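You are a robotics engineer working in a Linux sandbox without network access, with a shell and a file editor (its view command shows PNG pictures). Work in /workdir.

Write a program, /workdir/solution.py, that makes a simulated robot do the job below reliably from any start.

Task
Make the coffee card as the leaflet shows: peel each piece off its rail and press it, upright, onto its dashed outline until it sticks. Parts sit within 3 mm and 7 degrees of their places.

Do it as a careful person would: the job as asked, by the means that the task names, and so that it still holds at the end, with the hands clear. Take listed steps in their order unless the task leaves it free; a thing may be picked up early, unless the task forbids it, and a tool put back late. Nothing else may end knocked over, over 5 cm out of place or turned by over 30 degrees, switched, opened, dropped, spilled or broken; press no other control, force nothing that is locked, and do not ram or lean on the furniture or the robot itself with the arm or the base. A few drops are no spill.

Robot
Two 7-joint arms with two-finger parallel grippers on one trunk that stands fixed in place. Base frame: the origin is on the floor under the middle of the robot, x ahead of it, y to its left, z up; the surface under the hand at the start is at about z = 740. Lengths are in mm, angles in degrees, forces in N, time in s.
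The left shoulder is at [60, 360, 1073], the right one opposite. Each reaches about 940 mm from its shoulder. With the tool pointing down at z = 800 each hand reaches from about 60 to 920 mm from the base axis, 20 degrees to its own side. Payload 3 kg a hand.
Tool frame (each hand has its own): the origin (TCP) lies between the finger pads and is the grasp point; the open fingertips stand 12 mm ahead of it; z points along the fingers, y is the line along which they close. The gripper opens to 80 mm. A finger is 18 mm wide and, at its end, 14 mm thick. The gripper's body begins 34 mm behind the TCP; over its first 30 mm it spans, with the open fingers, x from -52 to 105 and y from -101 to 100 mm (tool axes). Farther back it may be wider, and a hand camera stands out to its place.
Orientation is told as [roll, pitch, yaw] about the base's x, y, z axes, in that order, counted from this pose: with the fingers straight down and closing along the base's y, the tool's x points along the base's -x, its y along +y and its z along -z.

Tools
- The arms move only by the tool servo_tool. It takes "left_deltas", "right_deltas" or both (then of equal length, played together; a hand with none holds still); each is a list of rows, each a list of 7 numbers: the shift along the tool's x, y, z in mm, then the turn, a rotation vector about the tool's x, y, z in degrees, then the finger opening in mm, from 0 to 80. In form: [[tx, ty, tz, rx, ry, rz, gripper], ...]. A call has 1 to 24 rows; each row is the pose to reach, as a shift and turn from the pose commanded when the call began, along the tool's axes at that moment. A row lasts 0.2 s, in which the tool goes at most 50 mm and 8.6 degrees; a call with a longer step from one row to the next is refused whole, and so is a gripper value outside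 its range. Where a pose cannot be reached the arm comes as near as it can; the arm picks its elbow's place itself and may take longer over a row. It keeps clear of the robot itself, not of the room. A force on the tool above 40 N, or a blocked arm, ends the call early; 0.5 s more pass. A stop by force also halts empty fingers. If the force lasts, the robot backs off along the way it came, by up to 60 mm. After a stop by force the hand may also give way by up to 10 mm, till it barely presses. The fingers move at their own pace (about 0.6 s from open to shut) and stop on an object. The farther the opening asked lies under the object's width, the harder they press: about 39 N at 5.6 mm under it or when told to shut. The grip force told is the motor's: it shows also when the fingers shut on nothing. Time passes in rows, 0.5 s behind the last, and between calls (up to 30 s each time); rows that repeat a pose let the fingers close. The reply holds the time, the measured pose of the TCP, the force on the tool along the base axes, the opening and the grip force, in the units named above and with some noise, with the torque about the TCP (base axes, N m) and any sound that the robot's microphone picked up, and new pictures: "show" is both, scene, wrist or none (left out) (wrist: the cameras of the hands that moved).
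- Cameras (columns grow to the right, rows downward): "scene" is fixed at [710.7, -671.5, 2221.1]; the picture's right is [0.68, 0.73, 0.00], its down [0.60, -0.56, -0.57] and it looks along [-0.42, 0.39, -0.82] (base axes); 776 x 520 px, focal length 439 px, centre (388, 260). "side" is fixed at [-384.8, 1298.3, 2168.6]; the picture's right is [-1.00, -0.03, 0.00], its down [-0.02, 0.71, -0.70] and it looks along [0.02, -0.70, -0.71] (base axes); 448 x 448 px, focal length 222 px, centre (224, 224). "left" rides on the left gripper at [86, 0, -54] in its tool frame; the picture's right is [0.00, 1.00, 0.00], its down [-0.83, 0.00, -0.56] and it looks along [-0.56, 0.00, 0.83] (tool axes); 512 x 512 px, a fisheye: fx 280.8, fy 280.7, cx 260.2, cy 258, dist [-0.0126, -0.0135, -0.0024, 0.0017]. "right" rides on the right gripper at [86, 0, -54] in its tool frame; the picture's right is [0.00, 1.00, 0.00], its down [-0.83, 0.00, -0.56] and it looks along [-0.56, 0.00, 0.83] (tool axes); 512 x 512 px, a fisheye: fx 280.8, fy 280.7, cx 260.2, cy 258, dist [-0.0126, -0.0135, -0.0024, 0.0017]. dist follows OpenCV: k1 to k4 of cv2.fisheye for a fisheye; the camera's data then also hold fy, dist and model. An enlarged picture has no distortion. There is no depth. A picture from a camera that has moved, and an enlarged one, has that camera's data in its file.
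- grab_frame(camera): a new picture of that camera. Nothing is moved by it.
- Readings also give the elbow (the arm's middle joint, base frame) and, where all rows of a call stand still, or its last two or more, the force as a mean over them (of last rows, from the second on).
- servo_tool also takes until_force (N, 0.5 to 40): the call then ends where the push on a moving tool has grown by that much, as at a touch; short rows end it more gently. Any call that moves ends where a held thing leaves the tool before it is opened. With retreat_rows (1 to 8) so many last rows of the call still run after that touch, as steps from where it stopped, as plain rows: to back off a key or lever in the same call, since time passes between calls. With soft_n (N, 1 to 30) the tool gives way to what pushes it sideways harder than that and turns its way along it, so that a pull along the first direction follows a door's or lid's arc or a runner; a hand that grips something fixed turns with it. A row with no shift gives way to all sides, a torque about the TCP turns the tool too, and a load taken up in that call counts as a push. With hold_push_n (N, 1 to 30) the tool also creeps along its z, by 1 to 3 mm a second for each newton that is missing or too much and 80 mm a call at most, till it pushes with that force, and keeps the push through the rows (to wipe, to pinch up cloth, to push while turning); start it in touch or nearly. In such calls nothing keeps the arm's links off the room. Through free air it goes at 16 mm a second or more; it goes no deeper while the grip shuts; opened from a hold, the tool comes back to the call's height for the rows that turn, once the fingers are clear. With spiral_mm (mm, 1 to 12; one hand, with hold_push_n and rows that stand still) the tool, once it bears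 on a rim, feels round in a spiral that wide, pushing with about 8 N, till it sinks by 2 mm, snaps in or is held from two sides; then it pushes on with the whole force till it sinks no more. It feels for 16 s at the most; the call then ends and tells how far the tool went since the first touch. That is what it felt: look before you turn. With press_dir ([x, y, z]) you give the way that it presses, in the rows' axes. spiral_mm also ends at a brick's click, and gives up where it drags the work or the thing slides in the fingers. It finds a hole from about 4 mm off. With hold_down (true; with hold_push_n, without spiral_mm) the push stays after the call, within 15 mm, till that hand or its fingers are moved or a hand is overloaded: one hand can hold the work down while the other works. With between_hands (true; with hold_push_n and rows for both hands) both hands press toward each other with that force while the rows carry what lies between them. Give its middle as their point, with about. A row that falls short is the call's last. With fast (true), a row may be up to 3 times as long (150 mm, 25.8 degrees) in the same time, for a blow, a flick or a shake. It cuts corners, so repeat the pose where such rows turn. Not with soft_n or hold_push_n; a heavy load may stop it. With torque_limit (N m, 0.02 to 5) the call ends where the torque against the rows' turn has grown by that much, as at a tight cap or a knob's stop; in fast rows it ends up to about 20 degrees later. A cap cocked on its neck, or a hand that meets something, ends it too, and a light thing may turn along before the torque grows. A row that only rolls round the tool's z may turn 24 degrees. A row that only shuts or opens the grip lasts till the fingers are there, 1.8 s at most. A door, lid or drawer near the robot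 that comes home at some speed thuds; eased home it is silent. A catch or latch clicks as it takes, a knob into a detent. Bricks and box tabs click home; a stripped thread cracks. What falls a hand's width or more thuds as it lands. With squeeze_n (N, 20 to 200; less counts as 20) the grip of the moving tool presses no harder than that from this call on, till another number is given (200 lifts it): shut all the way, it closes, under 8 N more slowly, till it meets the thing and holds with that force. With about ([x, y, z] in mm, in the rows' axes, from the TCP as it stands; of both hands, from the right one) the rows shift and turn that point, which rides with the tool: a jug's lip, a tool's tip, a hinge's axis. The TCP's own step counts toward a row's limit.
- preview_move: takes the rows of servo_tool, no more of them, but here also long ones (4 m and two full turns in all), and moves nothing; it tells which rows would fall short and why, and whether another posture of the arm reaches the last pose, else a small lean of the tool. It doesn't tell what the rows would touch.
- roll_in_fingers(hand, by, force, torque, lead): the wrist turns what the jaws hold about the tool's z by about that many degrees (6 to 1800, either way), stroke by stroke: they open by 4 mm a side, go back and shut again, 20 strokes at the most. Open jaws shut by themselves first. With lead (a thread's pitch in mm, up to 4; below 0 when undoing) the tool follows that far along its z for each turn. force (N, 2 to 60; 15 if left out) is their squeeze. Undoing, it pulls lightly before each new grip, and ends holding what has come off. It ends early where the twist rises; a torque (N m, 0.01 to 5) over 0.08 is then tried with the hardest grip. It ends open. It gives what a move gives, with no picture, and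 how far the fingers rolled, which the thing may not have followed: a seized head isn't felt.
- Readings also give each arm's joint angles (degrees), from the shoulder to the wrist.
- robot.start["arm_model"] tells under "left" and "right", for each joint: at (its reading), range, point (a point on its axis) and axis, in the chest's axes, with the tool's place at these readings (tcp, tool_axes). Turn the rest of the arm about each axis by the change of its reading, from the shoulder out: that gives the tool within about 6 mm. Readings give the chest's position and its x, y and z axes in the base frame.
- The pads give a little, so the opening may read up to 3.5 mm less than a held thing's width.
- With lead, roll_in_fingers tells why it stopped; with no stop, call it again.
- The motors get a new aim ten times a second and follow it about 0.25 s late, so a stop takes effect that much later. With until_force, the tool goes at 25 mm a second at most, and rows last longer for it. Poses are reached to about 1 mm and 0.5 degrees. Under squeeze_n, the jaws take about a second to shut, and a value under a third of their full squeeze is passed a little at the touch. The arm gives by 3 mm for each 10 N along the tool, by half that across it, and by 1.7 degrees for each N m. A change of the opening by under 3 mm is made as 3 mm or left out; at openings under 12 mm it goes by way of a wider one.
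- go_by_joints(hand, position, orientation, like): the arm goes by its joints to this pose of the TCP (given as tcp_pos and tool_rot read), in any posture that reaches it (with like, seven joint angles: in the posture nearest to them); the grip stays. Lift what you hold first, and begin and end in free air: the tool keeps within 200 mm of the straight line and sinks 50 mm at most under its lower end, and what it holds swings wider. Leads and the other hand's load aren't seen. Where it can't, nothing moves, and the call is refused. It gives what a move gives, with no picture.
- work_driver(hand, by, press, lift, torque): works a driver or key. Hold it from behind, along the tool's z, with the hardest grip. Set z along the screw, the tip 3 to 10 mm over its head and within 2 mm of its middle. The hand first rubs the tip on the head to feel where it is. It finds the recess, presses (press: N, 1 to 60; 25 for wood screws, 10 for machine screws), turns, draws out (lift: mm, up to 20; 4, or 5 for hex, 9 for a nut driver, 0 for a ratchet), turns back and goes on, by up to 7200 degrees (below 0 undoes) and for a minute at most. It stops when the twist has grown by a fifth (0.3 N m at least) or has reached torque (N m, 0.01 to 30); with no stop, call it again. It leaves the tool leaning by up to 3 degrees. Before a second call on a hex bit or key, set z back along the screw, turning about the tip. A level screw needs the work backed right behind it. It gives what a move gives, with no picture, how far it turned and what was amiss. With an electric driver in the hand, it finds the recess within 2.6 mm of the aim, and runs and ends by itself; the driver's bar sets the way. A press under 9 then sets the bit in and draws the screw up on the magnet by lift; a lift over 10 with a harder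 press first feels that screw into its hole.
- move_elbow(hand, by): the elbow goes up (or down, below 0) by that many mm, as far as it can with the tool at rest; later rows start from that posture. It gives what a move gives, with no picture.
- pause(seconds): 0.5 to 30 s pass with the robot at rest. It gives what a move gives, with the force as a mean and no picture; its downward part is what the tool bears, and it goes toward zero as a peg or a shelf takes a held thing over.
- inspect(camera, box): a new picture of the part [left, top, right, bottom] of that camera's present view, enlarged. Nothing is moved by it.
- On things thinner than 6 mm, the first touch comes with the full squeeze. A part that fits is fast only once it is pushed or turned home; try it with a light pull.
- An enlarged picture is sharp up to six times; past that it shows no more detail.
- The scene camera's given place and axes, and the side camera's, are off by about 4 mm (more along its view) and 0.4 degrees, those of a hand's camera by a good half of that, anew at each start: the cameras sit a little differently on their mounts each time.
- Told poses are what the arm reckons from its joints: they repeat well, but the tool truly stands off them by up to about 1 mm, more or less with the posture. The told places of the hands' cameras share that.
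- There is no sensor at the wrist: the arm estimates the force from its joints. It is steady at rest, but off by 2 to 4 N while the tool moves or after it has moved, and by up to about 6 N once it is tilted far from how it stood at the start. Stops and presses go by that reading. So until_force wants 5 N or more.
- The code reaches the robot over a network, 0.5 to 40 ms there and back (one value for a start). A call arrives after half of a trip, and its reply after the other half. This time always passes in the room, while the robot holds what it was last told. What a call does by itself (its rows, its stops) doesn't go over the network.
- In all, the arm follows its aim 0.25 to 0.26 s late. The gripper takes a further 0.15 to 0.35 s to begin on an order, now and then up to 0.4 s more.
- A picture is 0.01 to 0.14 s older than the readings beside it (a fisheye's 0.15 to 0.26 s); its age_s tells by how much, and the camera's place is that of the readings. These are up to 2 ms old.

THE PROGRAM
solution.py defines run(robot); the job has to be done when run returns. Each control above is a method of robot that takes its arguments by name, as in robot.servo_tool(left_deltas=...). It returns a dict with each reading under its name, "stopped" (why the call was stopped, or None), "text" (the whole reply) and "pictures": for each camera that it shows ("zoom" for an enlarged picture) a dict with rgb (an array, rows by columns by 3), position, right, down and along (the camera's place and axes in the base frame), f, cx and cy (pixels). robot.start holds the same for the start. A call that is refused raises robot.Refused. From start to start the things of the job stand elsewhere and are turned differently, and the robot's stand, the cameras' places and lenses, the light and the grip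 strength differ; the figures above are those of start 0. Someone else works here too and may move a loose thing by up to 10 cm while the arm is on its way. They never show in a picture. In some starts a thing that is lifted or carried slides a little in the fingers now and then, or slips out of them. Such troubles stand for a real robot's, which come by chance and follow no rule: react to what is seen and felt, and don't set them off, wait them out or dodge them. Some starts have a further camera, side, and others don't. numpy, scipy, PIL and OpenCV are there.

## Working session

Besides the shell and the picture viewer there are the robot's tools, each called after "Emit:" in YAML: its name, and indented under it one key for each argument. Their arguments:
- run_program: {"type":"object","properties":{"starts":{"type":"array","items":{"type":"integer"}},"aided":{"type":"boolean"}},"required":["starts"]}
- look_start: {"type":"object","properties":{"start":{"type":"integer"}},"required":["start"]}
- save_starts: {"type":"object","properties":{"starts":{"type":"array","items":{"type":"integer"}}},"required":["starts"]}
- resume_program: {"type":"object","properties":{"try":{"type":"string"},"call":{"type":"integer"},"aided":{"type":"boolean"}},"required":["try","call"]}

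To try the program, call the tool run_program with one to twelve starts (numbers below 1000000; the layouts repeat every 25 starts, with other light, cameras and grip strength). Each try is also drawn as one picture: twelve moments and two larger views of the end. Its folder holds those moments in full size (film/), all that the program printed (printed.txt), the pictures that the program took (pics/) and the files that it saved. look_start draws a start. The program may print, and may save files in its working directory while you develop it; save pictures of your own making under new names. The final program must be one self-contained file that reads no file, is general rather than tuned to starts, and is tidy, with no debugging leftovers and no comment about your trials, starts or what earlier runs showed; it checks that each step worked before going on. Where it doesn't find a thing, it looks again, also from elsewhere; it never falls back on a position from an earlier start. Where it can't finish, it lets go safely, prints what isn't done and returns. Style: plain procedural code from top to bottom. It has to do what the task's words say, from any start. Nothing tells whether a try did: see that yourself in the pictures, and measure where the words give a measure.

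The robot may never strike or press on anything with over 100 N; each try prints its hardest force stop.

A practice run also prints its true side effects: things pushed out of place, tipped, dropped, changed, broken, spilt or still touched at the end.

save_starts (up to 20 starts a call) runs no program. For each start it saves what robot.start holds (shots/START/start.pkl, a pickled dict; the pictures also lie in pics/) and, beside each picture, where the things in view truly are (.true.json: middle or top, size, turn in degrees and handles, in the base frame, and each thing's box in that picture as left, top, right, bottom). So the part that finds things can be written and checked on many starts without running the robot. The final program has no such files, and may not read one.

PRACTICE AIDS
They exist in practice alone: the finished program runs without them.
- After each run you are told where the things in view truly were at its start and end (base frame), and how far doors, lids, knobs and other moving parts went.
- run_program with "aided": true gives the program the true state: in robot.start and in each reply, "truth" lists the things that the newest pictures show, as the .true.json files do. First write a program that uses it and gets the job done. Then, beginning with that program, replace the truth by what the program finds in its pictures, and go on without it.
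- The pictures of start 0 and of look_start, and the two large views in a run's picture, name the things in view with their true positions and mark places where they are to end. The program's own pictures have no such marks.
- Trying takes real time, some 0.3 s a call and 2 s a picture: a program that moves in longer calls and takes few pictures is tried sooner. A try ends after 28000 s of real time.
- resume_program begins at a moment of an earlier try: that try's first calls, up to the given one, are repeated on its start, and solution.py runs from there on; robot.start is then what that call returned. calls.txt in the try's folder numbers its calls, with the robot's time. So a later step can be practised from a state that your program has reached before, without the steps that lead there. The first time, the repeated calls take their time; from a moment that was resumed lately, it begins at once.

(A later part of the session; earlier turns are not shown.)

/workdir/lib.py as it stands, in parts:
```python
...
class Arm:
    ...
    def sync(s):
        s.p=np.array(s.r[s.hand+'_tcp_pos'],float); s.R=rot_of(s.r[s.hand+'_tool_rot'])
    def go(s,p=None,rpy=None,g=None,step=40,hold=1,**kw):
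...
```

View /workdir/my/a.png

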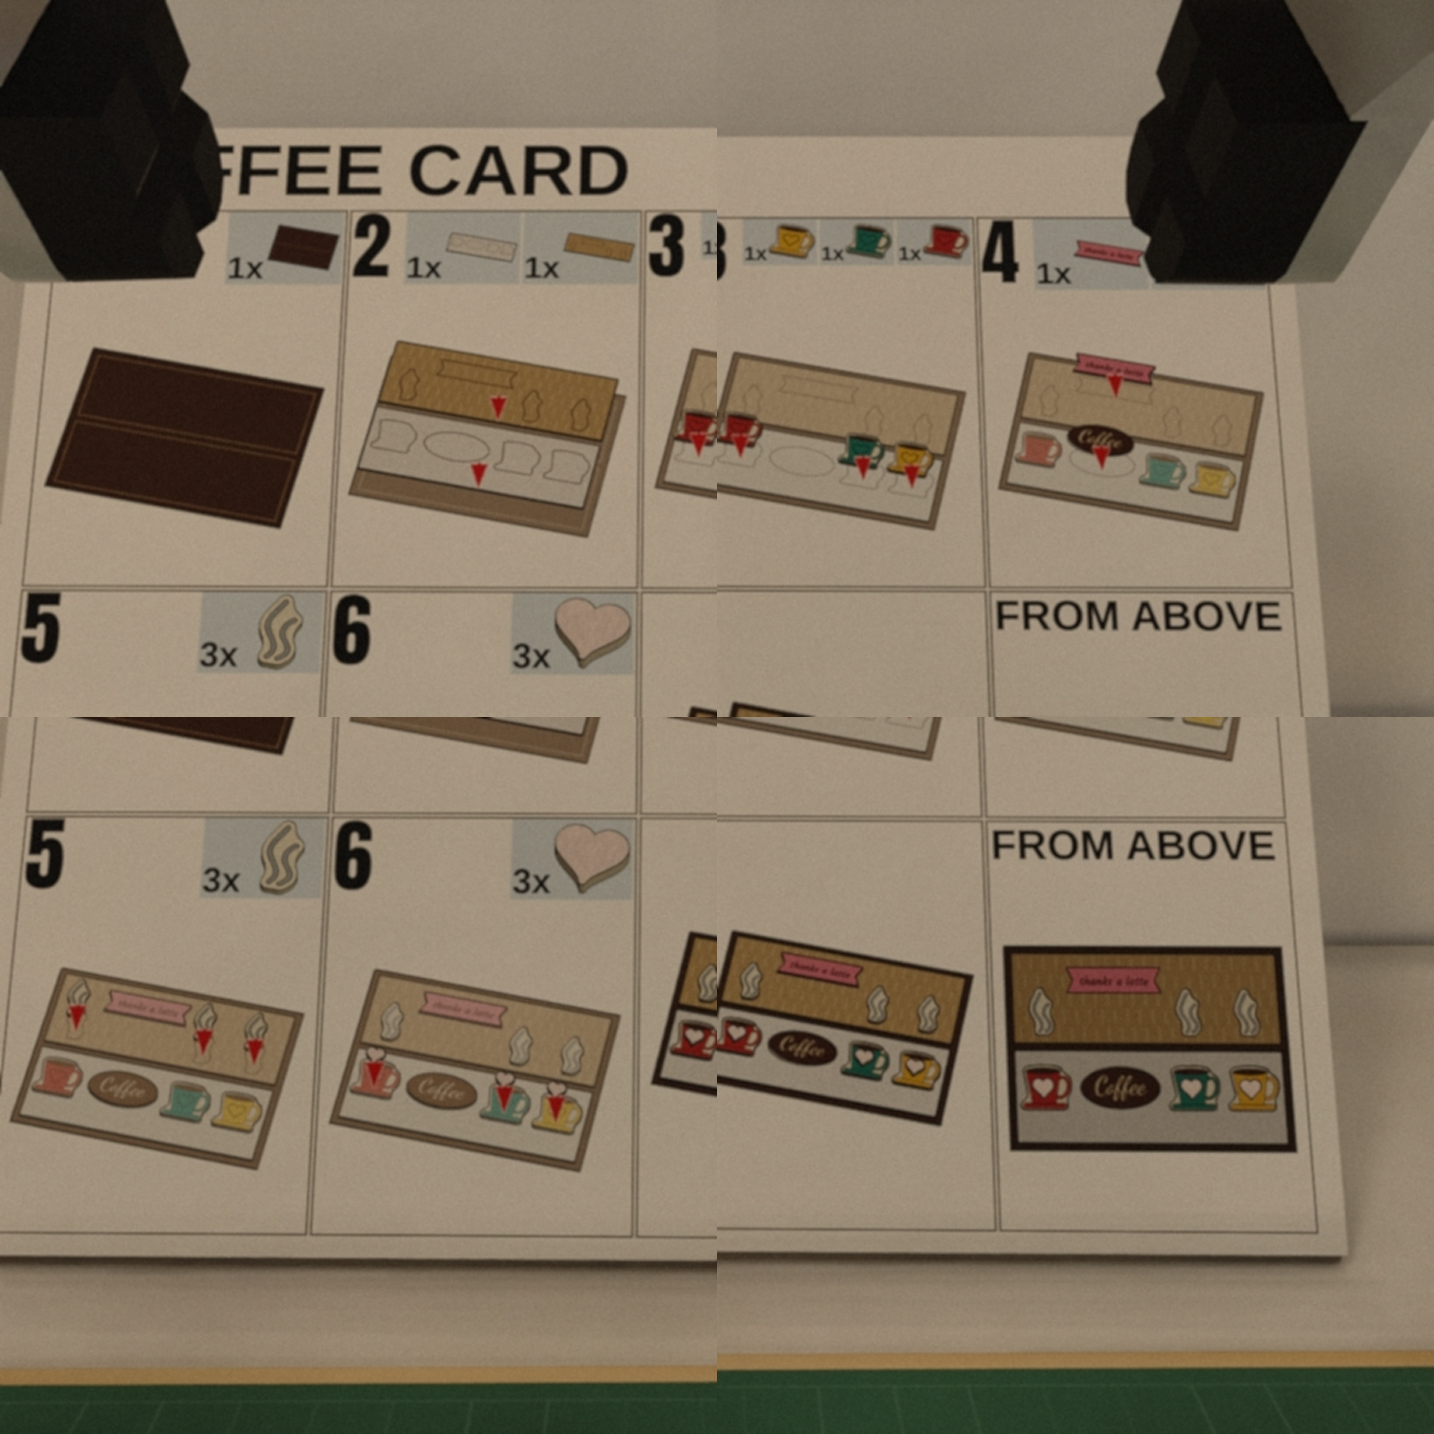

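```bash
cd /workdir; cat >> lib.py <<'EOF'
def tru(r,*names):
    for t in r.get('truth',[]):
        if any(n in t['name'] for n in names): print('   T',t['name'],t['centre'],t.get('yaw'),t.get('tilt'),t['foot_top_z'],{k:v for k,v in t.items() if k not in ('name','centre','yaw','tilt','foot_top_z','size')})
EOF
cat > body.py <<'EOF'
def run(robot):
    L=Arm(robot,'left'); Rr=Arm(robot,'right')
    L.go([585,285,830],[0,0,-90],g=70)
    L.go([585,285,772])
    r=L.go([585,285,755],step=3,until_force=5,squeeze_n=20)
    print(r['text'])
    r=robot.pause(seconds=0.5); print(r['left_tcp_pos'],r['left_ft_force'])
    L.r=r; L.sync(); z=L.p[2]
    L.go([585,285,z+7.5],show='wrist')
    robot.inspect(camera='left',box=[130,220,390,480])
    r=L.go(g=0,hold=5,show='wrist'); tru(r,'white')
    robot.inspect(camera='left',box=[130,220,390,480])
    for k in range(8):
        r=L.go(L.p+[0,0,1.5],hold=1)
    r=L.go(L.p+[0,0,10],show='wrist'); tru(r,'white')
    r=L.go([650.5,60,790],show='wrist'); tru(r,'white')
    r=L.go([650.5,60,768],show='wrist'); tru(r,'white')
    r=L.go([650.5,60,755],step=2,until_force=5,show='wrist'); tru(r,'white')
    print(r['text'])
    r=L.go(g=66,hold=4,show='wrist'); tru(r,'white')
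    r=L.go(L.p+[0,0,30],show='wrist'); tru(r,'white')
    r=L.go([650.5,60,768],g=0,hold=4); tru(r,'white')
    r=L.go([650.5,60,755],step=2,until_force=10,show='wrist'); tru(r,'white')
    print(r['text'])
    r=L.go(L.p+[0,0,60],show='wrist'); tru(r,'white')
EOF
cat lib.py body.py > solution.py
```

```text
(no output)
```

Emit:
run_program:
  starts: [0]
  aided: true

```text
start 0: the program ran to its end; ended at 30 s after 25 calls; force stops 0; side effects: none; picture: runs/005_start0/film.png
truly, at the start (base frame, mm): tan ribbed panel middle [680.0, 285.0, 760.0], turned -90.0 degrees; white lower panel middle [585.0, 285.0, 760.0], turned -90.0 degrees; red cup cutout middle [595.0, -165.0, 761.0], turned -90.0 degrees; steam cutout middle [680.0, -166.0, 761.0], turned -90.0 degrees; teal cup cutout middle [595.0, -220.0, 761.0], turned -90.0 degrees; steam cutout middle [680.0, -221.0, 761.0], turned -90.0 degrees; yellow cup cutout middle [595.0, -110.0, 761.0], turned -90.0 degrees; steam cutout middle [680.0, -111.0, 761.0], turned -90.0 degrees; oval coffee label middle [770.0, 330.0, 761.0], turned -90.0 degrees; pink greeting banner middle [770.0, 240.0, 761.0], turned -90.0 degrees; large brown card middle [680.0, 60.0, 751.0], turned -90.0 degrees; green project board middle [680.0, 60.0, 749.0], turned -90.0 degrees
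truly, at the end (base frame, mm): tan ribbed panel middle [680.0, 285.0, 760.0], turned -90.0 degrees; white lower panel middle [650.0, 59.0, 753.0], turned -90.0 degrees; red cup cutout middle [595.0, -165.0, 761.0], turned -90.0 degrees; steam cutout middle [680.0, -166.0, 761.0], turned -90.0 degrees; small heart cutout middle [760.0, -165.0, 761.0], turned -90.0 degrees; teal cup cutout middle [595.0, -220.0, 761.0], turned -90.0 degrees; steam cutout middle [680.0, -221.0, 761.0], turned -90.0 degrees; yellow cup cutout middle [595.0, -110.0, 761.0], turned -90.0 degrees; steam cutout middle [680.0, -111.0, 761.0], turned -90.0 degrees; small heart cutout middle [760.0, -110.0, 761.0], turned -90.0 degrees; oval coffee label middle [770.0, 330.0, 761.0], turned -90.0 degrees; pink greeting banner middle [770.0, 240.0, 761.0], turned -90.0 degrees; large brown card middle [680.0, 60.0, 751.0], turned -90.0 degrees; green project board middle [680.0, 60.0, 749.0], turned -90.0 degrees; coffee card leaflet middle [971.0, 118.0, 873.0], turned -91.0 degrees
right_ft_force: [0.7, -2.4, -1.4]
right_torque: [0.2, -0.02, -0.01]
right_finger_gap: 80.0
right_grip_force: 0.0
right_joint angles: [11.4, -13.0, 7.9, 143.4, 2.3, 49.6, 17.5]
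right_elbow: [66.0, -347.0, 1398.9]
left joints allow a turn about the tool's z of: [170.0, -210.0]
chest position: [0.0, 0.1, 1073.1]
chest axes: [[1.0, 0.0, 0.0], [0.0, 1.0, 0.0], [0.0, 0.0, 1.0]]
stopped in row 5 (left hand): the force on the tool changed by as much as was asked; the commanded pose now lies on the row's line, as far along as the tool got
left go [649.6  59.5 764.3] -> [649.6, 59.5, 764.3] [0.0, 0.0, -90.0] F [0.5, 1.1, 0.8] gap 66.1 0.0 None t 25.3
   T white lower panel [650.0, 60.0, 753.0] -90.0 0 [752.0, 754.0] {}
left go [649.6  59.5 794.3] -> [649.5, 60.4, 794.6] [0.0, 0.0, -90.0] F [0.6, 0.6, 1.5] gap 66.1 0.0 None t 26.3
   T white lower panel [650.0, 60.0, 753.0] -90.0 0 [752.0, 754.0] {}
left go [650.5  60.  768. ] -> [650.5, 60.0, 767.8] [-0.1, 0.0, -90.0] F [0.2, 0.4, -0.4] gap 37.8 0.0 None t 27.8
   T white lower panel [650.0, 60.0, 753.0] -90.0 0 [752.0, 754.0] {}
left go [650.5  60.  755. ] -> [650.7, 59.6, 766.5] [0.0, 0.0, -90.0] F [0.6, 1.3, 0.5] gap 0.0 0.2 stopped in row 4 (left hand): the force on the tool changed by as much as was asked; the commanded pose now lies on the row's line, as far along as the tool got t 29.2
   T white lower panel [650.0, 59.0, 753.0] -90.0 0 [752.0, 754.0] {}
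clock: 29.2
left_tcp_pos: [650.7, 59.6, 766.5]
left_tool_rot: [0.0, 0.0, -90.0]
left_ft_force: [0.6, 1.3, 0.5]
left_torque: [-0.11, -0.02, -0.1]
left_finger_gap: 0.0
left_grip_force: 0.2
left_joint angles: [20.0, 45.7, 7.4, 98.6, -9.0, 36.2, -57.5]
left_elbow: [323.2, 253.1, 1235.0]
right_tcp_pos: [478.5, -213.4, 1005.4]
right_tool_rot: [0.0, 0.1, 0.0]
right_ft_force: [1.3, -0.3, 0.3]
right_torque: [-0.14, -0.01, 0.06]
right_finger_gap: 80.0
right_grip_force: 0.1
right_joint angles: [11.3, -13.0, 7.9, 143.4, 2.3, 49.6, 17.5]
right_elbow: [66.0, -347.0, 1398.9]
left joints allow a turn about the tool's z of: [170.0, -210.0]
chest position: [0.0, 0.1, 1073.1]
chest axes: [[1.0, 0.0, 0.0], [0.0, 1.0, 0.0], [0.0, 0.0, 1.0]]
stopped in row 4 (left hand): the force on the tool changed by as much as was asked; the commanded pose now lies on the row's line, as far along as the tool got
left go [650.7  59.6 826.5] -> [650.1, 60.0, 825.8] [0.0, 0.0, -90.0] F [-0.4, 0.6, -0.9] gap 0.0 0.1 None t 30.4
   T white lower panel [650.0, 59.0, 753.0] -90.0 0 [752.0, 754.0] {}
```

```bash
cd /workdir; grep -E "^left go|^   T|^\[" runs/005_start0/printed.txt | sed 's/stopped in row.*got/STOP/'; cat > mont.py <<'EOF'
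import cv2,numpy as np,glob,sys
# mont.py run cols scale name...
run,cols,sc=sys.argv[1],int(sys.argv[2]),float(sys.argv[3])
d=glob.glob(f'runs/{run}*')[0]
fs=[]
for n in sys.argv[4:]: fs+=sorted(glob.glob(f'{d}/{n}'))
a=[]
for f in fs:
    im=cv2.imread(f)
    if 'pics/' in f and 'scene' not in f and 'side' not in f: im=cv2.rotate(im,cv2.ROTATE_180)
    im=cv2.resize(im,None,fx=sc,fy=sc,interpolation=cv2.INTER_AREA if sc<1 else cv2.INTER_CUBIC)
    cv2.putText(im,f.split('/')[-1][:-4],(3,14),0,0.5,(0,255,255),1); a.append(im)
H=max(i.shape[0] for i in a); W=max(i.shape[1] for i in a)
a=[cv2.copyMakeBorder(i,0,H-i.shape[0],0,W-i.shape[1],0) for i in a]
while len(a)%cols: a.append(a[0]*0)
cv2.imwrite('my/a.png',np.vstack([np.hstack(a[i:i+cols]) for i in range(0,len(a),cols)]))
EOF
python3 mont.py 005 4 0.7 'pics/*zoom.png' 'pics/0[012][1-9]_left.png' 'pics/0[12]0_left.png'
```

```text
left go [585. 285. 830.] -> [584.7, 284.8, 830.1] [-0.2, 0.1, -90.0] F [-0.6, 0.9, 1.1] gap 69.9 0.1 None t 3.2
left go [585. 285. 772.] -> [584.7, 284.8, 772.1] [-0.2, 0.1, -89.9] F [-0.2, 0.7, 1.6] gap 69.9 0.1 None t 4.3
left go [585. 285. 755.] -> [585.1, 284.9, 763.7] [-0.1, 0.1, -89.9] F [-0.7, 0.7, 1.9] gap 69.9 0.1 STOP t 5.8
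[585.2, 284.9, 763.7] [-0.8, 0.8, 2.1]
left go [585.  285.  771.2] -> [585.0, 284.9, 770.8] [-0.2, 0.1, -89.9] F [0.5, 0.7, 0.1] gap 69.9 0.1 None t 7.8
left go [585.  285.  771.2] -> [585.0, 284.9, 770.8] [-0.2, 0.1, -89.9] F [0.5, 0.7, 0.2] gap 55.1 16.7 None t 10.4
   T white lower panel [585.0, 285.0, 760.0] -90.0 0 [759.0, 761.0] {}
left go [585.  285.  772.7] -> [585.0, 285.0, 772.6] [-0.2, 0.1, -89.9] F [-0.2, 0.0, -0.7] gap 55.1 17.0 None t 11.4
left go [585.  285.  774.2] -> [585.0, 285.1, 773.9] [-0.2, 0.1, -89.9] F [-0.6, 0.1, -0.5] gap 55.1 16.8 None t 12.3
left go [585.  285.  775.7] -> [585.0, 284.9, 775.5] [-0.2, 0.1, -89.9] F [-0.8, -0.3, -1.2] gap 55.1 16.7 None t 13.2
left go [585.  285.  777.2] -> [584.8, 284.9, 777.1] [-0.2, 0.1, -89.9] F [-0.8, -0.2, -1.4] gap 55.1 16.6 None t 14.2
left go [585.  285.  778.7] -> [585.1, 285.1, 778.3] [-0.2, 0.1, -89.9] F [-1.0, -0.5, -0.8] gap 55.1 16.7 None t 15.1
left go [585.  285.  780.2] -> [584.9, 285.1, 779.8] [-0.2, 0.1, -89.9] F [-1.1, 0.1, -0.7] gap 55.1 16.9 None t 16.1
left go [585.  285.  781.7] -> [585.0, 285.0, 781.5] [-0.2, 0.1, -89.9] F [-1.0, -0.2, -1.2] gap 55.1 16.6 None t 17.0
left go [585.  285.  783.2] -> [584.8, 285.0, 782.7] [-0.2, 0.1, -89.9] F [-0.9, -0.2, -1.3] gap 55.1 16.7 None t 17.9
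left go [585.  285.  793.2] -> [584.9, 284.9, 793.5] [-0.2, 0.1, -89.9] F [0.5, -0.1, -0.3] gap 55.1 16.9 None t 18.9
   T white lower panel [585.0, 285.0, 783.0] -90.0 0 [782.0, 784.0] {}
left go [650.5  60.  790. ] -> [649.4, 59.3, 790.6] [0.0, 0.0, -90.0] F [-0.7, -0.2, 1.8] gap 55.1 16.9 None t 21.0
   T white lower panel [649.0, 60.0, 780.0] -90.0 0 [779.0, 781.0] {}
left go [650.5  60.  768. ] -> [649.3, 59.6, 768.3] [0.0, 0.1, -90.0] F [0.5, 0.8, 0.5] gap 55.1 16.5 None t 21.9
   T white lower panel [649.0, 60.0, 758.0] -90.0 0 [757.0, 759.0] {}
left go [650.5  60.  755. ] -> [649.6, 59.5, 764.3] [0.0, 0.0, -90.0] F [0.4, 1.0, 0.9] gap 55.1 19.5 STOP t 23.4
   T white lower panel [650.0, 60.0, 754.0] -90.0 0 [752.0, 755.0] {}
left go [649.6  59.5 764.3] -> [649.6, 59.5, 764.3] [0.0, 0.0, -90.0] F [0.5, 1.1, 0.8] gap 66.1 0.0 None t 25.3
   T white lower panel [650.0, 60.0, 753.0] -90.0 0 [752.0, 754.0] {}
left go [649.6  59.5 794.3] -> [649.5, 60.4, 794.6] [0.0, 0.0, -90.0] F [0.6, 0.6, 1.5] gap 66.1 0.0 None t 26.3
   T white lower panel [650.0, 60.0, 753.0] -90.0 0 [752.0, 754.0] {}
left go [650.5  60.  768. ] -> [650.5, 60.0, 767.8] [-0.1, 0.0, -90.0] F [0.2, 0.4, -0.4] gap 37.8 0.0 None t 27.8
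   T white lower panel [650.0, 60.0, 753.0] -90.0 0 [752.0, 754.0] {}
left go [650.5  60.  755. ] -> [650.7, 59.6, 766.5] [0.0, 0.0, -90.0] F [0.6, 1.3, 0.5] gap 0.0 0.2 STOP t 29.2
   T white lower panel [650.0, 59.0, 753.0] -90.0 0 [752.0, 754.0] {}
left go [650.7  59.6 826.5] -> [650.1, 60.0, 825.8] [0.0, 0.0, -90.0] F [-0.4, 0.6, -0.9] gap 0.0 0.1 None t 30.4
   T white lower panel [650.0, 59.0, 753.0] -90.0 0 [752.0, 754.0] {}
```

View /workdir/my/a.png

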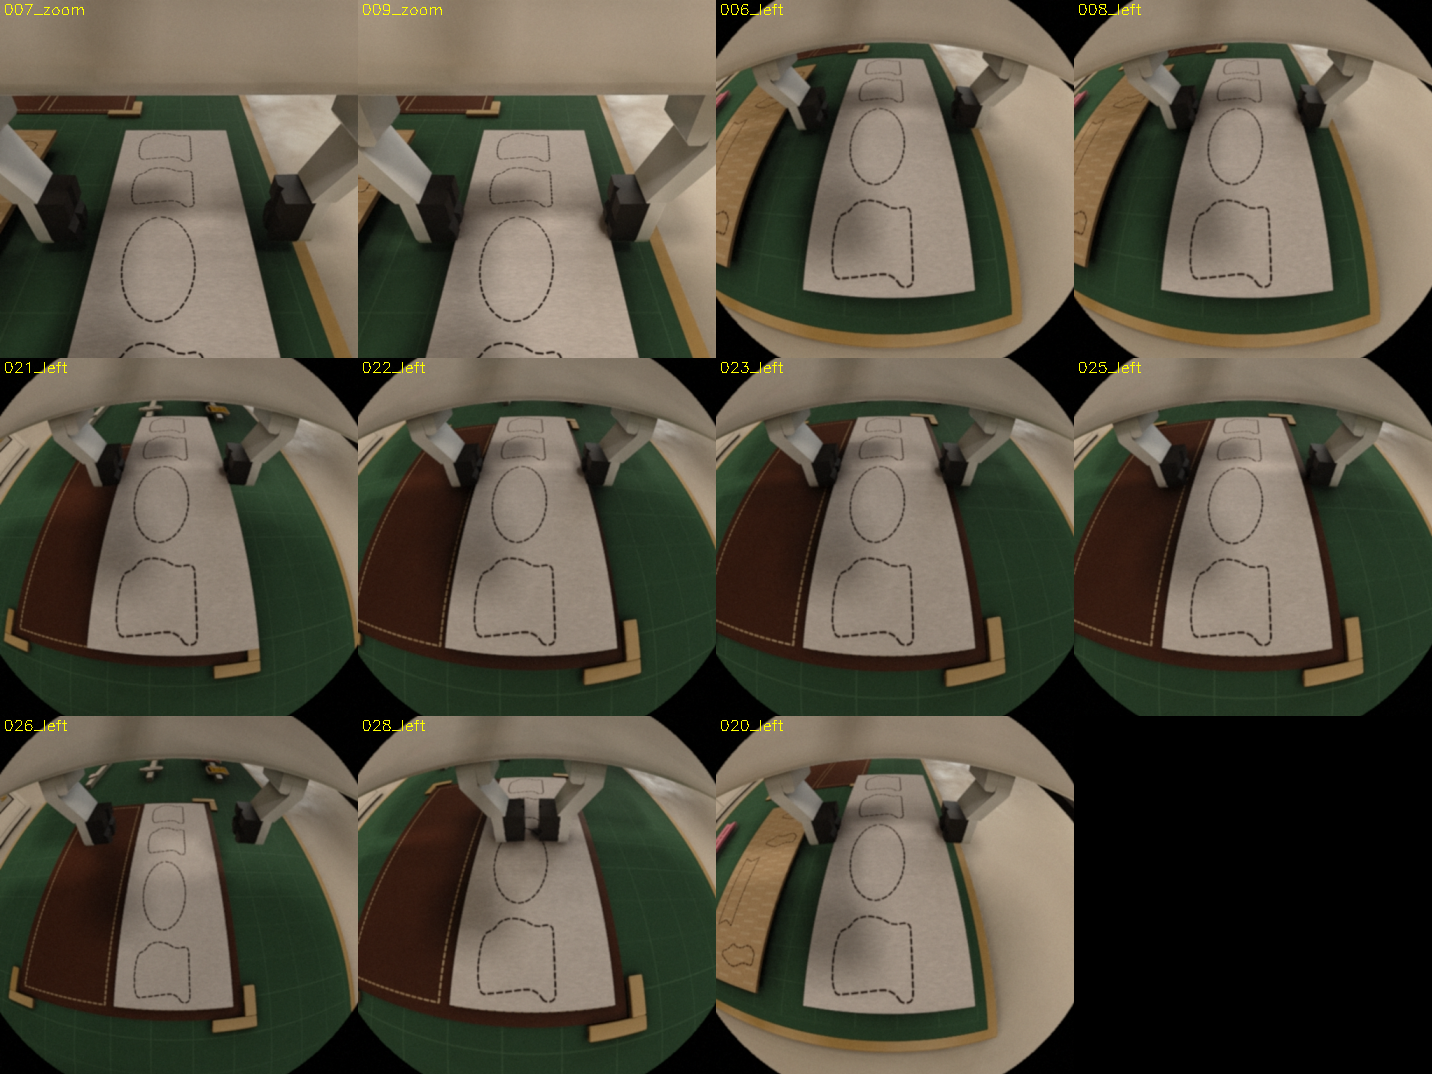

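```bash
cd /workdir; cat >> lib.py <<'EOF'
def project(pic,P):
    P=np.atleast_2d(np.asarray(P,float))-pic['position']
    x,y,z=P@pic['right'],P@pic['down'],P@pic['along']
    if pic.get('model')=='fisheye':
        r=np.hypot(x,y); th=np.arctan2(r,z); k=pic['dist']
        d=th*(1+k[0]*th**2+k[1]*th**4+k[2]*th**6+k[3]*th**8)/np.maximum(r,1e-9)
        return np.c_[pic['cx']+pic['f']*x*d,pic['cy']+pic['fy']*y*d]
    return np.c_[pic['cx']+pic['f']*x/z,pic['cy']+pic['f']*y/z]
def zoom(robot,cam,pic,P,half):
    u,v=project(pic,P)[0]
    return robot.inspect(camera=cam,box=[int(u-half),int(v-half),int(u+half),int(v+half)])
EOF
cat > body.py <<'EOF'
def run(robot):
    L=Arm(robot,'left'); Rr=Arm(robot,'right')
    L.go([560,100,950],[0,0,0],g=20)
    Rr.go([560,-130,1000],[0,0,90])
    r=Rr.go([560,-60,1000],[50,0,0][:0]+[0,-50,90],show='wrist')
    pic=r['pictures']['right']; print(pic['position'])
    zoom(robot,'right',pic,[560,100,945],42)
    L.go([560,100,950],[0,0,-40],g=20)
    zoom(robot,'right',pic,[560,100,945],42)
    L.go([560,100,950],[0,0,-90],g=20)
    zoom(robot,'right',pic,[560,100,945],42)
    r=L.go(g=0,hold=6,show='wrist')
    zoom(robot,'right',pic,[560,100,945],42)
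    zoom(robot,'left',r['pictures']['left'],[560,100,945],60)
    r=L.go(g=20,hold=6,show='wrist')
    zoom(robot,'left',r['pictures']['left'],[560,100,945],70)
EOF
cat lib.py body.py > solution.py
```

```text
(no output)
```

Emit:
run_program:
  starts: [0]

```text
start 0: the program ran to its end; ended at 16 s after 13 calls; force stops 0; side effects: none; picture: runs/006_start0/film.png
truly, at the start (base frame, mm): tan ribbed panel middle [680.0, 285.0, 760.0], turned -90.0 degrees; white lower panel middle [585.0, 285.0, 760.0], turned -90.0 degrees; red cup cutout middle [595.0, -165.0, 761.0], turned -90.0 degrees; steam cutout middle [680.0, -166.0, 761.0], turned -90.0 degrees; teal cup cutout middle [595.0, -220.0, 761.0], turned -90.0 degrees; steam cutout middle [680.0, -221.0, 761.0], turned -90.0 degrees; yellow cup cutout middle [595.0, -110.0, 761.0], turned -90.0 degrees; steam cutout middle [680.0, -111.0, 761.0], turned -90.0 degrees; oval coffee label middle [770.0, 330.0, 761.0], turned -90.0 degrees; pink greeting banner middle [770.0, 240.0, 761.0], turned -90.0 degrees; large brown card middle [680.0, 60.0, 751.0], turned -90.0 degrees; green project board middle [680.0, 60.0, 749.0], turned -90.0 degrees
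truly, at the end (base frame, mm): tan ribbed panel middle [680.0, 285.0, 760.0], turned -90.0 degrees; white lower panel middle [585.0, 285.0, 760.0], turned -90.0 degrees; red cup cutout middle [595.0, -165.0, 761.0], turned -90.0 degrees; steam cutout middle [680.0, -166.0, 761.0], turned -90.0 degrees; small heart cutout middle [760.0, -165.0, 761.0], turned -90.0 degrees; teal cup cutout middle [595.0, -220.0, 761.0], turned -90.0 degrees; steam cutout middle [680.0, -221.0, 761.0], turned -90.0 degrees; yellow cup cutout middle [595.0, -110.0, 761.0], turned -90.0 degrees; steam cutout middle [680.0, -111.0, 761.0], turned -90.0 degrees; small heart cutout middle [760.0, -110.0, 761.0], turned -90.0 degrees; oval coffee label middle [770.0, 330.0, 761.0], turned -90.0 degrees; pink greeting banner middle [770.0, 240.0, 761.0], turned -90.0 degrees; large brown card middle [680.0, 60.0, 751.0], turned -90.0 degrees; green project board middle [680.0, 60.0, 749.0], turned -90.0 degrees; coffee card leaflet middle [971.0, 118.0, 873.0], turned -91.0 degrees
left go [560. 100. 950.] -> [559.6, 99.4, 949.8] [-0.1, -0.1, 0.1] F [0.0, -1.0, 1.1] gap 20.1 0.1 None t 1.9
right go [ 560. -130. 1000.] -> [559.8, -130.1, 1000.1] [-0.1, 0.1, 90.0] F [-1.3, -0.9, -1.0] gap 80.0 0.0 None t 5.0
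right go [ 560.  -60. 1000.] -> [559.6, -60.1, 1000.0] [-0.1, -50.1, 90.3] F [-1.2, 0.1, -0.9] gap 80.0 0.0 None t 7.2
[ 559.9 -156.4  970.1]
left go [560. 100. 950.] -> [559.4, 99.5, 949.9] [-0.1, 0.0, -40.4] F [-0.7, -0.5, 1.0] gap 20.1 0.0 None t 9.0
left go [560. 100. 950.] -> [559.6, 99.7, 950.0] [-0.1, 0.0, -90.0] F [-0.6, -0.6, -0.6] gap 20.1 0.0 None t 11.1
left go [560. 100. 950.] -> [559.5, 99.6, 950.0] [-0.1, 0.0, -90.0] F [-0.4, -0.6, -0.6] gap 0.0 28.8 None t 13.5
left go [560. 100. 950.] -> [559.5, 99.6, 950.0] [-0.1, 0.0, -90.0] F [-0.4, -0.7, -0.6] gap 19.9 0.2 None t 16.0
```

```bash
cd /workdir; python3 mont.py 006 3 1 'pics/*zoom.png'; python3 -c "
import cv2,numpy as np
a=cv2.imread('my/a.png'); cv2.imwrite('my/a.png',(255*(a/255.)**0.55).astype('uint8'))"; cat runs/006_start0/pics/*zoom.json
```

```text
{"position": [559.8, -156.4, 970.1], "right": [-1.0, -0.0053, -0.0015], "down": [-0.0019, 0.0984, 0.9951], "along": [-0.0051, 0.9951, -0.0984], "f": 1680.9, "cx": 269.3, "cy": 255.8, "age_s": 0.171}{"position": [559.8, -156.6, 970.1], "right": [-1.0, -0.0053, -0.0011], "down": [-0.0015, 0.099, 0.9951], "along": [-0.0052, 0.9951, -0.099], "f": 1680.9, "cx": 269.3, "cy": 255.8, "age_s": 0.181}{"position": [559.8, -156.6, 970.1], "right": [-1.0, -0.0053, -0.001], "down": [-0.0015, 0.099, 0.9951], "along": [-0.0052, 0.9951, -0.099], "f": 1680.9, "cx": 269.3, "cy": 255.8, "age_s": 0.157}{"position": [559.8, -156.6, 970.1], "right": [-1.0, -0.0053, -0.001], "down": [-0.0015, 0.099, 0.9951], "along": [-0.0052, 0.9951, -0.099], "f": 1680.9, "cx": 269.3, "cy": 255.8, "age_s": 0.186}{"position": [558.9, 185.3, 1004.7], "right": [1.0, 0.0024, -0.0017], "down": [0.003, -0.8275, 0.5614], "along": [-0.0001, -0.5614, -0.8275], "f": 989.1, "cx": 248.0, "cy": -145.7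, "age_s": 0.16}{"position": [558.9, 185.3, 1004.7], "right": [1.0, 0.0024, -0.0017], "down": [0.003, -0.8275, 0.5614], "along": [-0.0001, -0.5614, -0.8275], "f": 834.0, "cx": 249.0, "cy": -92.8, "age_s": 0.156}
```

View /workdir/my/a.png

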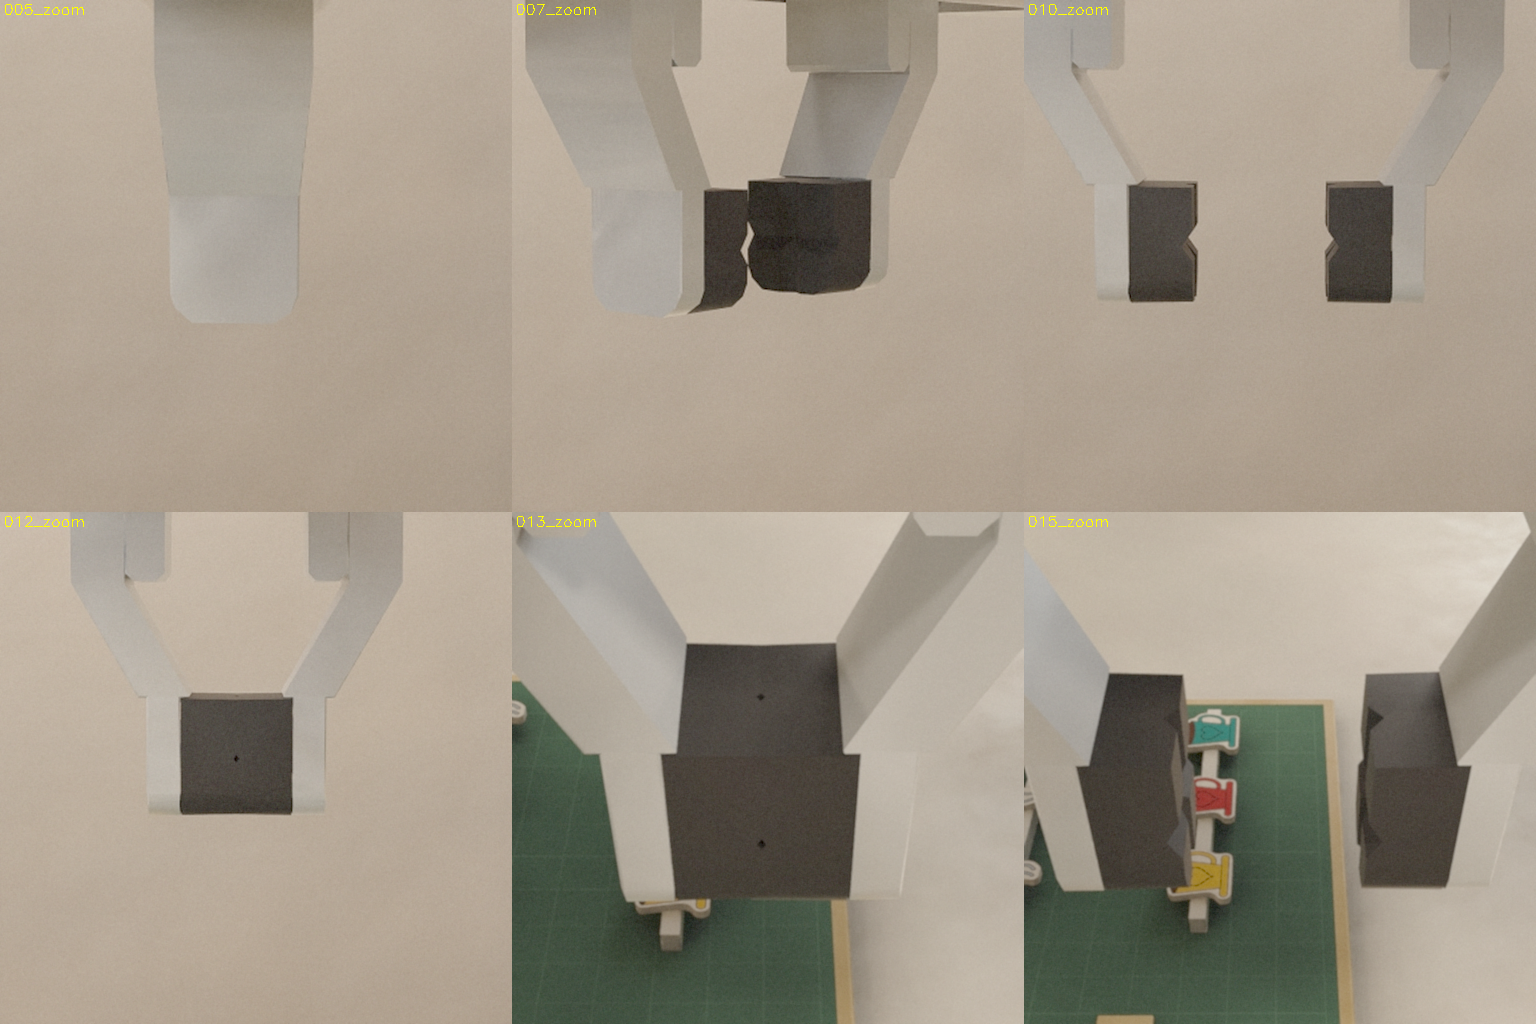

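```bash
cd /workdir; cat >> lib.py <<'EOF'
def settle(A,p):
    A.go(p)
    for i in range(2):
        e=np.array(p)-A.r[A.hand+'_tcp_pos']
        if np.abs(e).max()<0.25: break
        A.go(A.p+e)
    A.p=np.array(p,float)
EOF
cat > body.py <<'EOF'
def pull_test(A,p,w,name,label):
    print('--- test',label)
    A.go(np.array(p)+[0,0,8],g=w+8,hold=4)
    A.go(p,step=4)
    A.go(g=0,hold=8)
    for k in range(3):
        A.go(A.p+[0,0,1],hold=2)
    r=A.robot.grab_frame(camera=A.hand); tru(r,name)
    A.go(p,step=2)
    A.go(g=w+8,hold=4)
    A.go(np.array(p)+[0,0,8])
def press(A,p,depth,rows):
    print('--- press',depth,rows)
    A.go(np.array(p)+[0,0,6],g=0,hold=8)
    A.go(np.array(p)-[0,0,depth],step=2,hold=rows)
    A.go(np.array(p)+[0,0,6])
def run(robot):
    L=Arm(robot,'left'); Rr=Arm(robot,'right')
    L.go([585,285,830],[0,0,-90],g=66,squeeze_n=20)
    L.go([585,285,771.4])
    r=L.go(g=0,hold=6)
    L.go(L.p+[0,0,10],step=3)
    L.go([651.3,60,782])
    L.go([651.3,60,768])
    L.go([651.3,60,765.2],step=1)
    r=L.go(g=64,hold=4,show='wrist'); tru(r,'white')
    P=[651.3,60,764.8]
    pull_test(L,P,56,'white','none')
    for d,rows in ((0.6,3),(1.2,3),(2,3),(3,5),(5,8)):
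        press(L,[651.3,60,766.5],d,rows)
        pull_test(L,P,56,'white',d)
    L.go(L.p+[0,0,60])
EOF
cat lib.py body.py > solution.py
```

```text
(no output)
```

Emit:
run_program:
  starts: [0]
  aided: true

```text
start 0: the program ran to its end; ended at 147 s after 84 calls; force stops 1, the hardest at 40 N; side effects: none; picture: runs/007_start0/film.png
truly, at the start (base frame, mm): tan ribbed panel middle [680.0, 285.0, 760.0], turned -90.0 degrees; white lower panel middle [585.0, 285.0, 760.0], turned -90.0 degrees; red cup cutout middle [595.0, -165.0, 761.0], turned -90.0 degrees; steam cutout middle [680.0, -166.0, 761.0], turned -90.0 degrees; teal cup cutout middle [595.0, -220.0, 761.0], turned -90.0 degrees; steam cutout middle [680.0, -221.0, 761.0], turned -90.0 degrees; yellow cup cutout middle [595.0, -110.0, 761.0], turned -90.0 degrees; steam cutout middle [680.0, -111.0, 761.0], turned -90.0 degrees; oval coffee label middle [770.0, 330.0, 761.0], turned -90.0 degrees; pink greeting banner middle [770.0, 240.0, 761.0], turned -90.0 degrees; large brown card middle [680.0, 60.0, 751.0], turned -90.0 degrees; green project board middle [680.0, 60.0, 749.0], turned -90.0 degrees
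truly, at the end (base frame, mm): tan ribbed panel middle [680.0, 285.0, 760.0], turned -90.0 degrees; white lower panel middle [644.0, 60.0, 753.0], turned -90.0 degrees; red cup cutout middle [595.0, -165.0, 761.0], turned -90.0 degrees; steam cutout middle [680.0, -166.0, 761.0], turned -90.0 degrees; teal cup cutout middle [595.0, -220.0, 761.0], turned -90.0 degrees; steam cutout middle [680.0, -221.0, 761.0], turned -90.0 degrees; yellow cup cutout middle [595.0, -110.0, 761.0], turned -90.0 degrees; steam cutout middle [680.0, -111.0, 761.0], turned -90.0 degrees; oval coffee label middle [770.0, 330.0, 761.0], turned -90.0 degrees; pink greeting banner middle [770.0, 240.0, 761.0], turned -90.0 degrees; large brown card middle [679.0, 60.0, 751.0], turned -90.0 degrees; green project board middle [680.0, 60.0, 749.0], turned -90.0 degrees; coffee card leaflet middle [971.0, 118.0, 873.0], turned -91.0 degrees
e force on the tool passed its limit at 40 N (the readings are from after the stop); the commanded pose is now the measured one t 112.8
left go [652.   59.7 767.5] -> [651.7, 59.8, 767.0] [-0.1, 0.5, -89.9] F [0.4, 0.0, 0.9] gap 22.6 0.1 None t 114.0
left go [652.   59.7 768.5] -> [652.0, 60.0, 768.0] [-0.1, 0.5, -89.9] F [-0.7, 0.3, 0.8] gap 0.0 0.1 None t 115.1
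left go [652.   59.7 769.5] -> [651.2, 59.2, 769.0] [-0.1, 0.5, -89.9] F [-0.8, 0.3, 0.7] gap 0.0 0.1 None t 116.2
   T white lower panel [645.0, 60.0, 753.0] -90.0 0 [752.0, 754.0] {}
left go [651.3  60.  764.8] -> [650.9, 59.5, 766.3] [-0.1, 0.5, -89.9] F [-2.6, 1.8, 5.2] gap 0.0 0.1 None t 117.6
left go [651.3  60.  764.8] -> [650.8, 59.5, 766.5] [-0.1, 0.5, -89.9] F [-0.6, 1.5, 1.1] gap 64.2 0.0 None t 120.0
left go [651.3  60.  772.8] -> [650.6, 59.8, 772.8] [-0.1, 0.5, -89.9] F [-0.2, 1.6, 0.7] gap 64.2 0.1 None t 120.9
--- press 5 8
left go [651.3  60.  772.5] -> [650.5, 59.8, 772.2] [-0.1, 0.5, -89.9] F [-0.6, 0.8, 0.5] gap 0.0 29.8 None t 125.7
left go [651.3  60.  761.5] -> [650.7, 60.0, 766.0] [-0.1, 0.4, -89.9] F [-6.4, 2.8, 9.8] gap 0.0 30.4 None t 129.0
left go [651.3  60.  772.5] -> [650.6, 60.2, 771.6] [-0.1, 0.5, -89.9] F [0.0, 0.2, -0.2] gap 0.0 30.7 None t 129.9
--- test 5
left go [651.3  60.  772.8] -> [650.7, 60.2, 771.8] [-0.1, 0.5, -89.9] F [-0.7, 0.9, 0.9] gap 64.2 0.0 None t 132.1
left go [651.3  60.  764.8] -> [650.9, 60.1, 765.8] [-0.2, 0.5, -89.9] F [-1.5, 1.2, 4.5] gap 64.2 0.3 None t 133.2
left go [651.3  60.  764.8] -> [651.2, 59.9, 765.9] [-0.1, 0.3, -90.1] F [0.0, 0.5, 5.4] gap 0.0 16.0 None t 138.3
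left go [651.3  60.  765.8] -> [651.2, 59.9, 766.0] [-0.2, 0.3, -90.1] F [0.4, 0.0, 3.6] gap 0.0 16.3 None t 139.5
left go [651.3  60.  766.8] -> [651.2, 59.9, 766.1] [-0.2, 0.3, -90.1] F [1.5, -0.2, 0.2] gap 0.0 16.1 None t 140.6
left go [651.3  60.  767.8] -> [651.2, 59.9, 767.2] [-0.2, 0.3, -90.1] F [1.0, 0.4, -0.8] gap 0.0 15.9 None t 141.8
   T white lower panel [644.0, 60.0, 753.0] -90.0 0 [752.0, 754.0] {}
left go [651.3  60.  764.8] -> [651.0, 59.8, 766.1] [-0.2, 0.3, -90.1] F [-0.9, 0.8, 3.1] gap 0.0 16.5 None t 142.9
left go [651.3  60.  764.8] -> [652.0, 60.1, 766.0] [-0.2, 0.1, -89.7] F [1.2, 0.2, 3.8] gap 63.6 0.0 None t 145.1
left go [651.3  60.  772.8] -> [650.8, 59.9, 772.3] [-0.1, 0.2, -89.7] F [0.0, -0.7, -0.8] gap 63.8 0.1 None t 146.0
left go [651.3  60.  832.8] -> [650.7, 60.3, 832.2] [-0.1, 0.2, -89.7] F [-0.2, -0.2, 1.3] gap 63.8 0.0 None t 147.2
```

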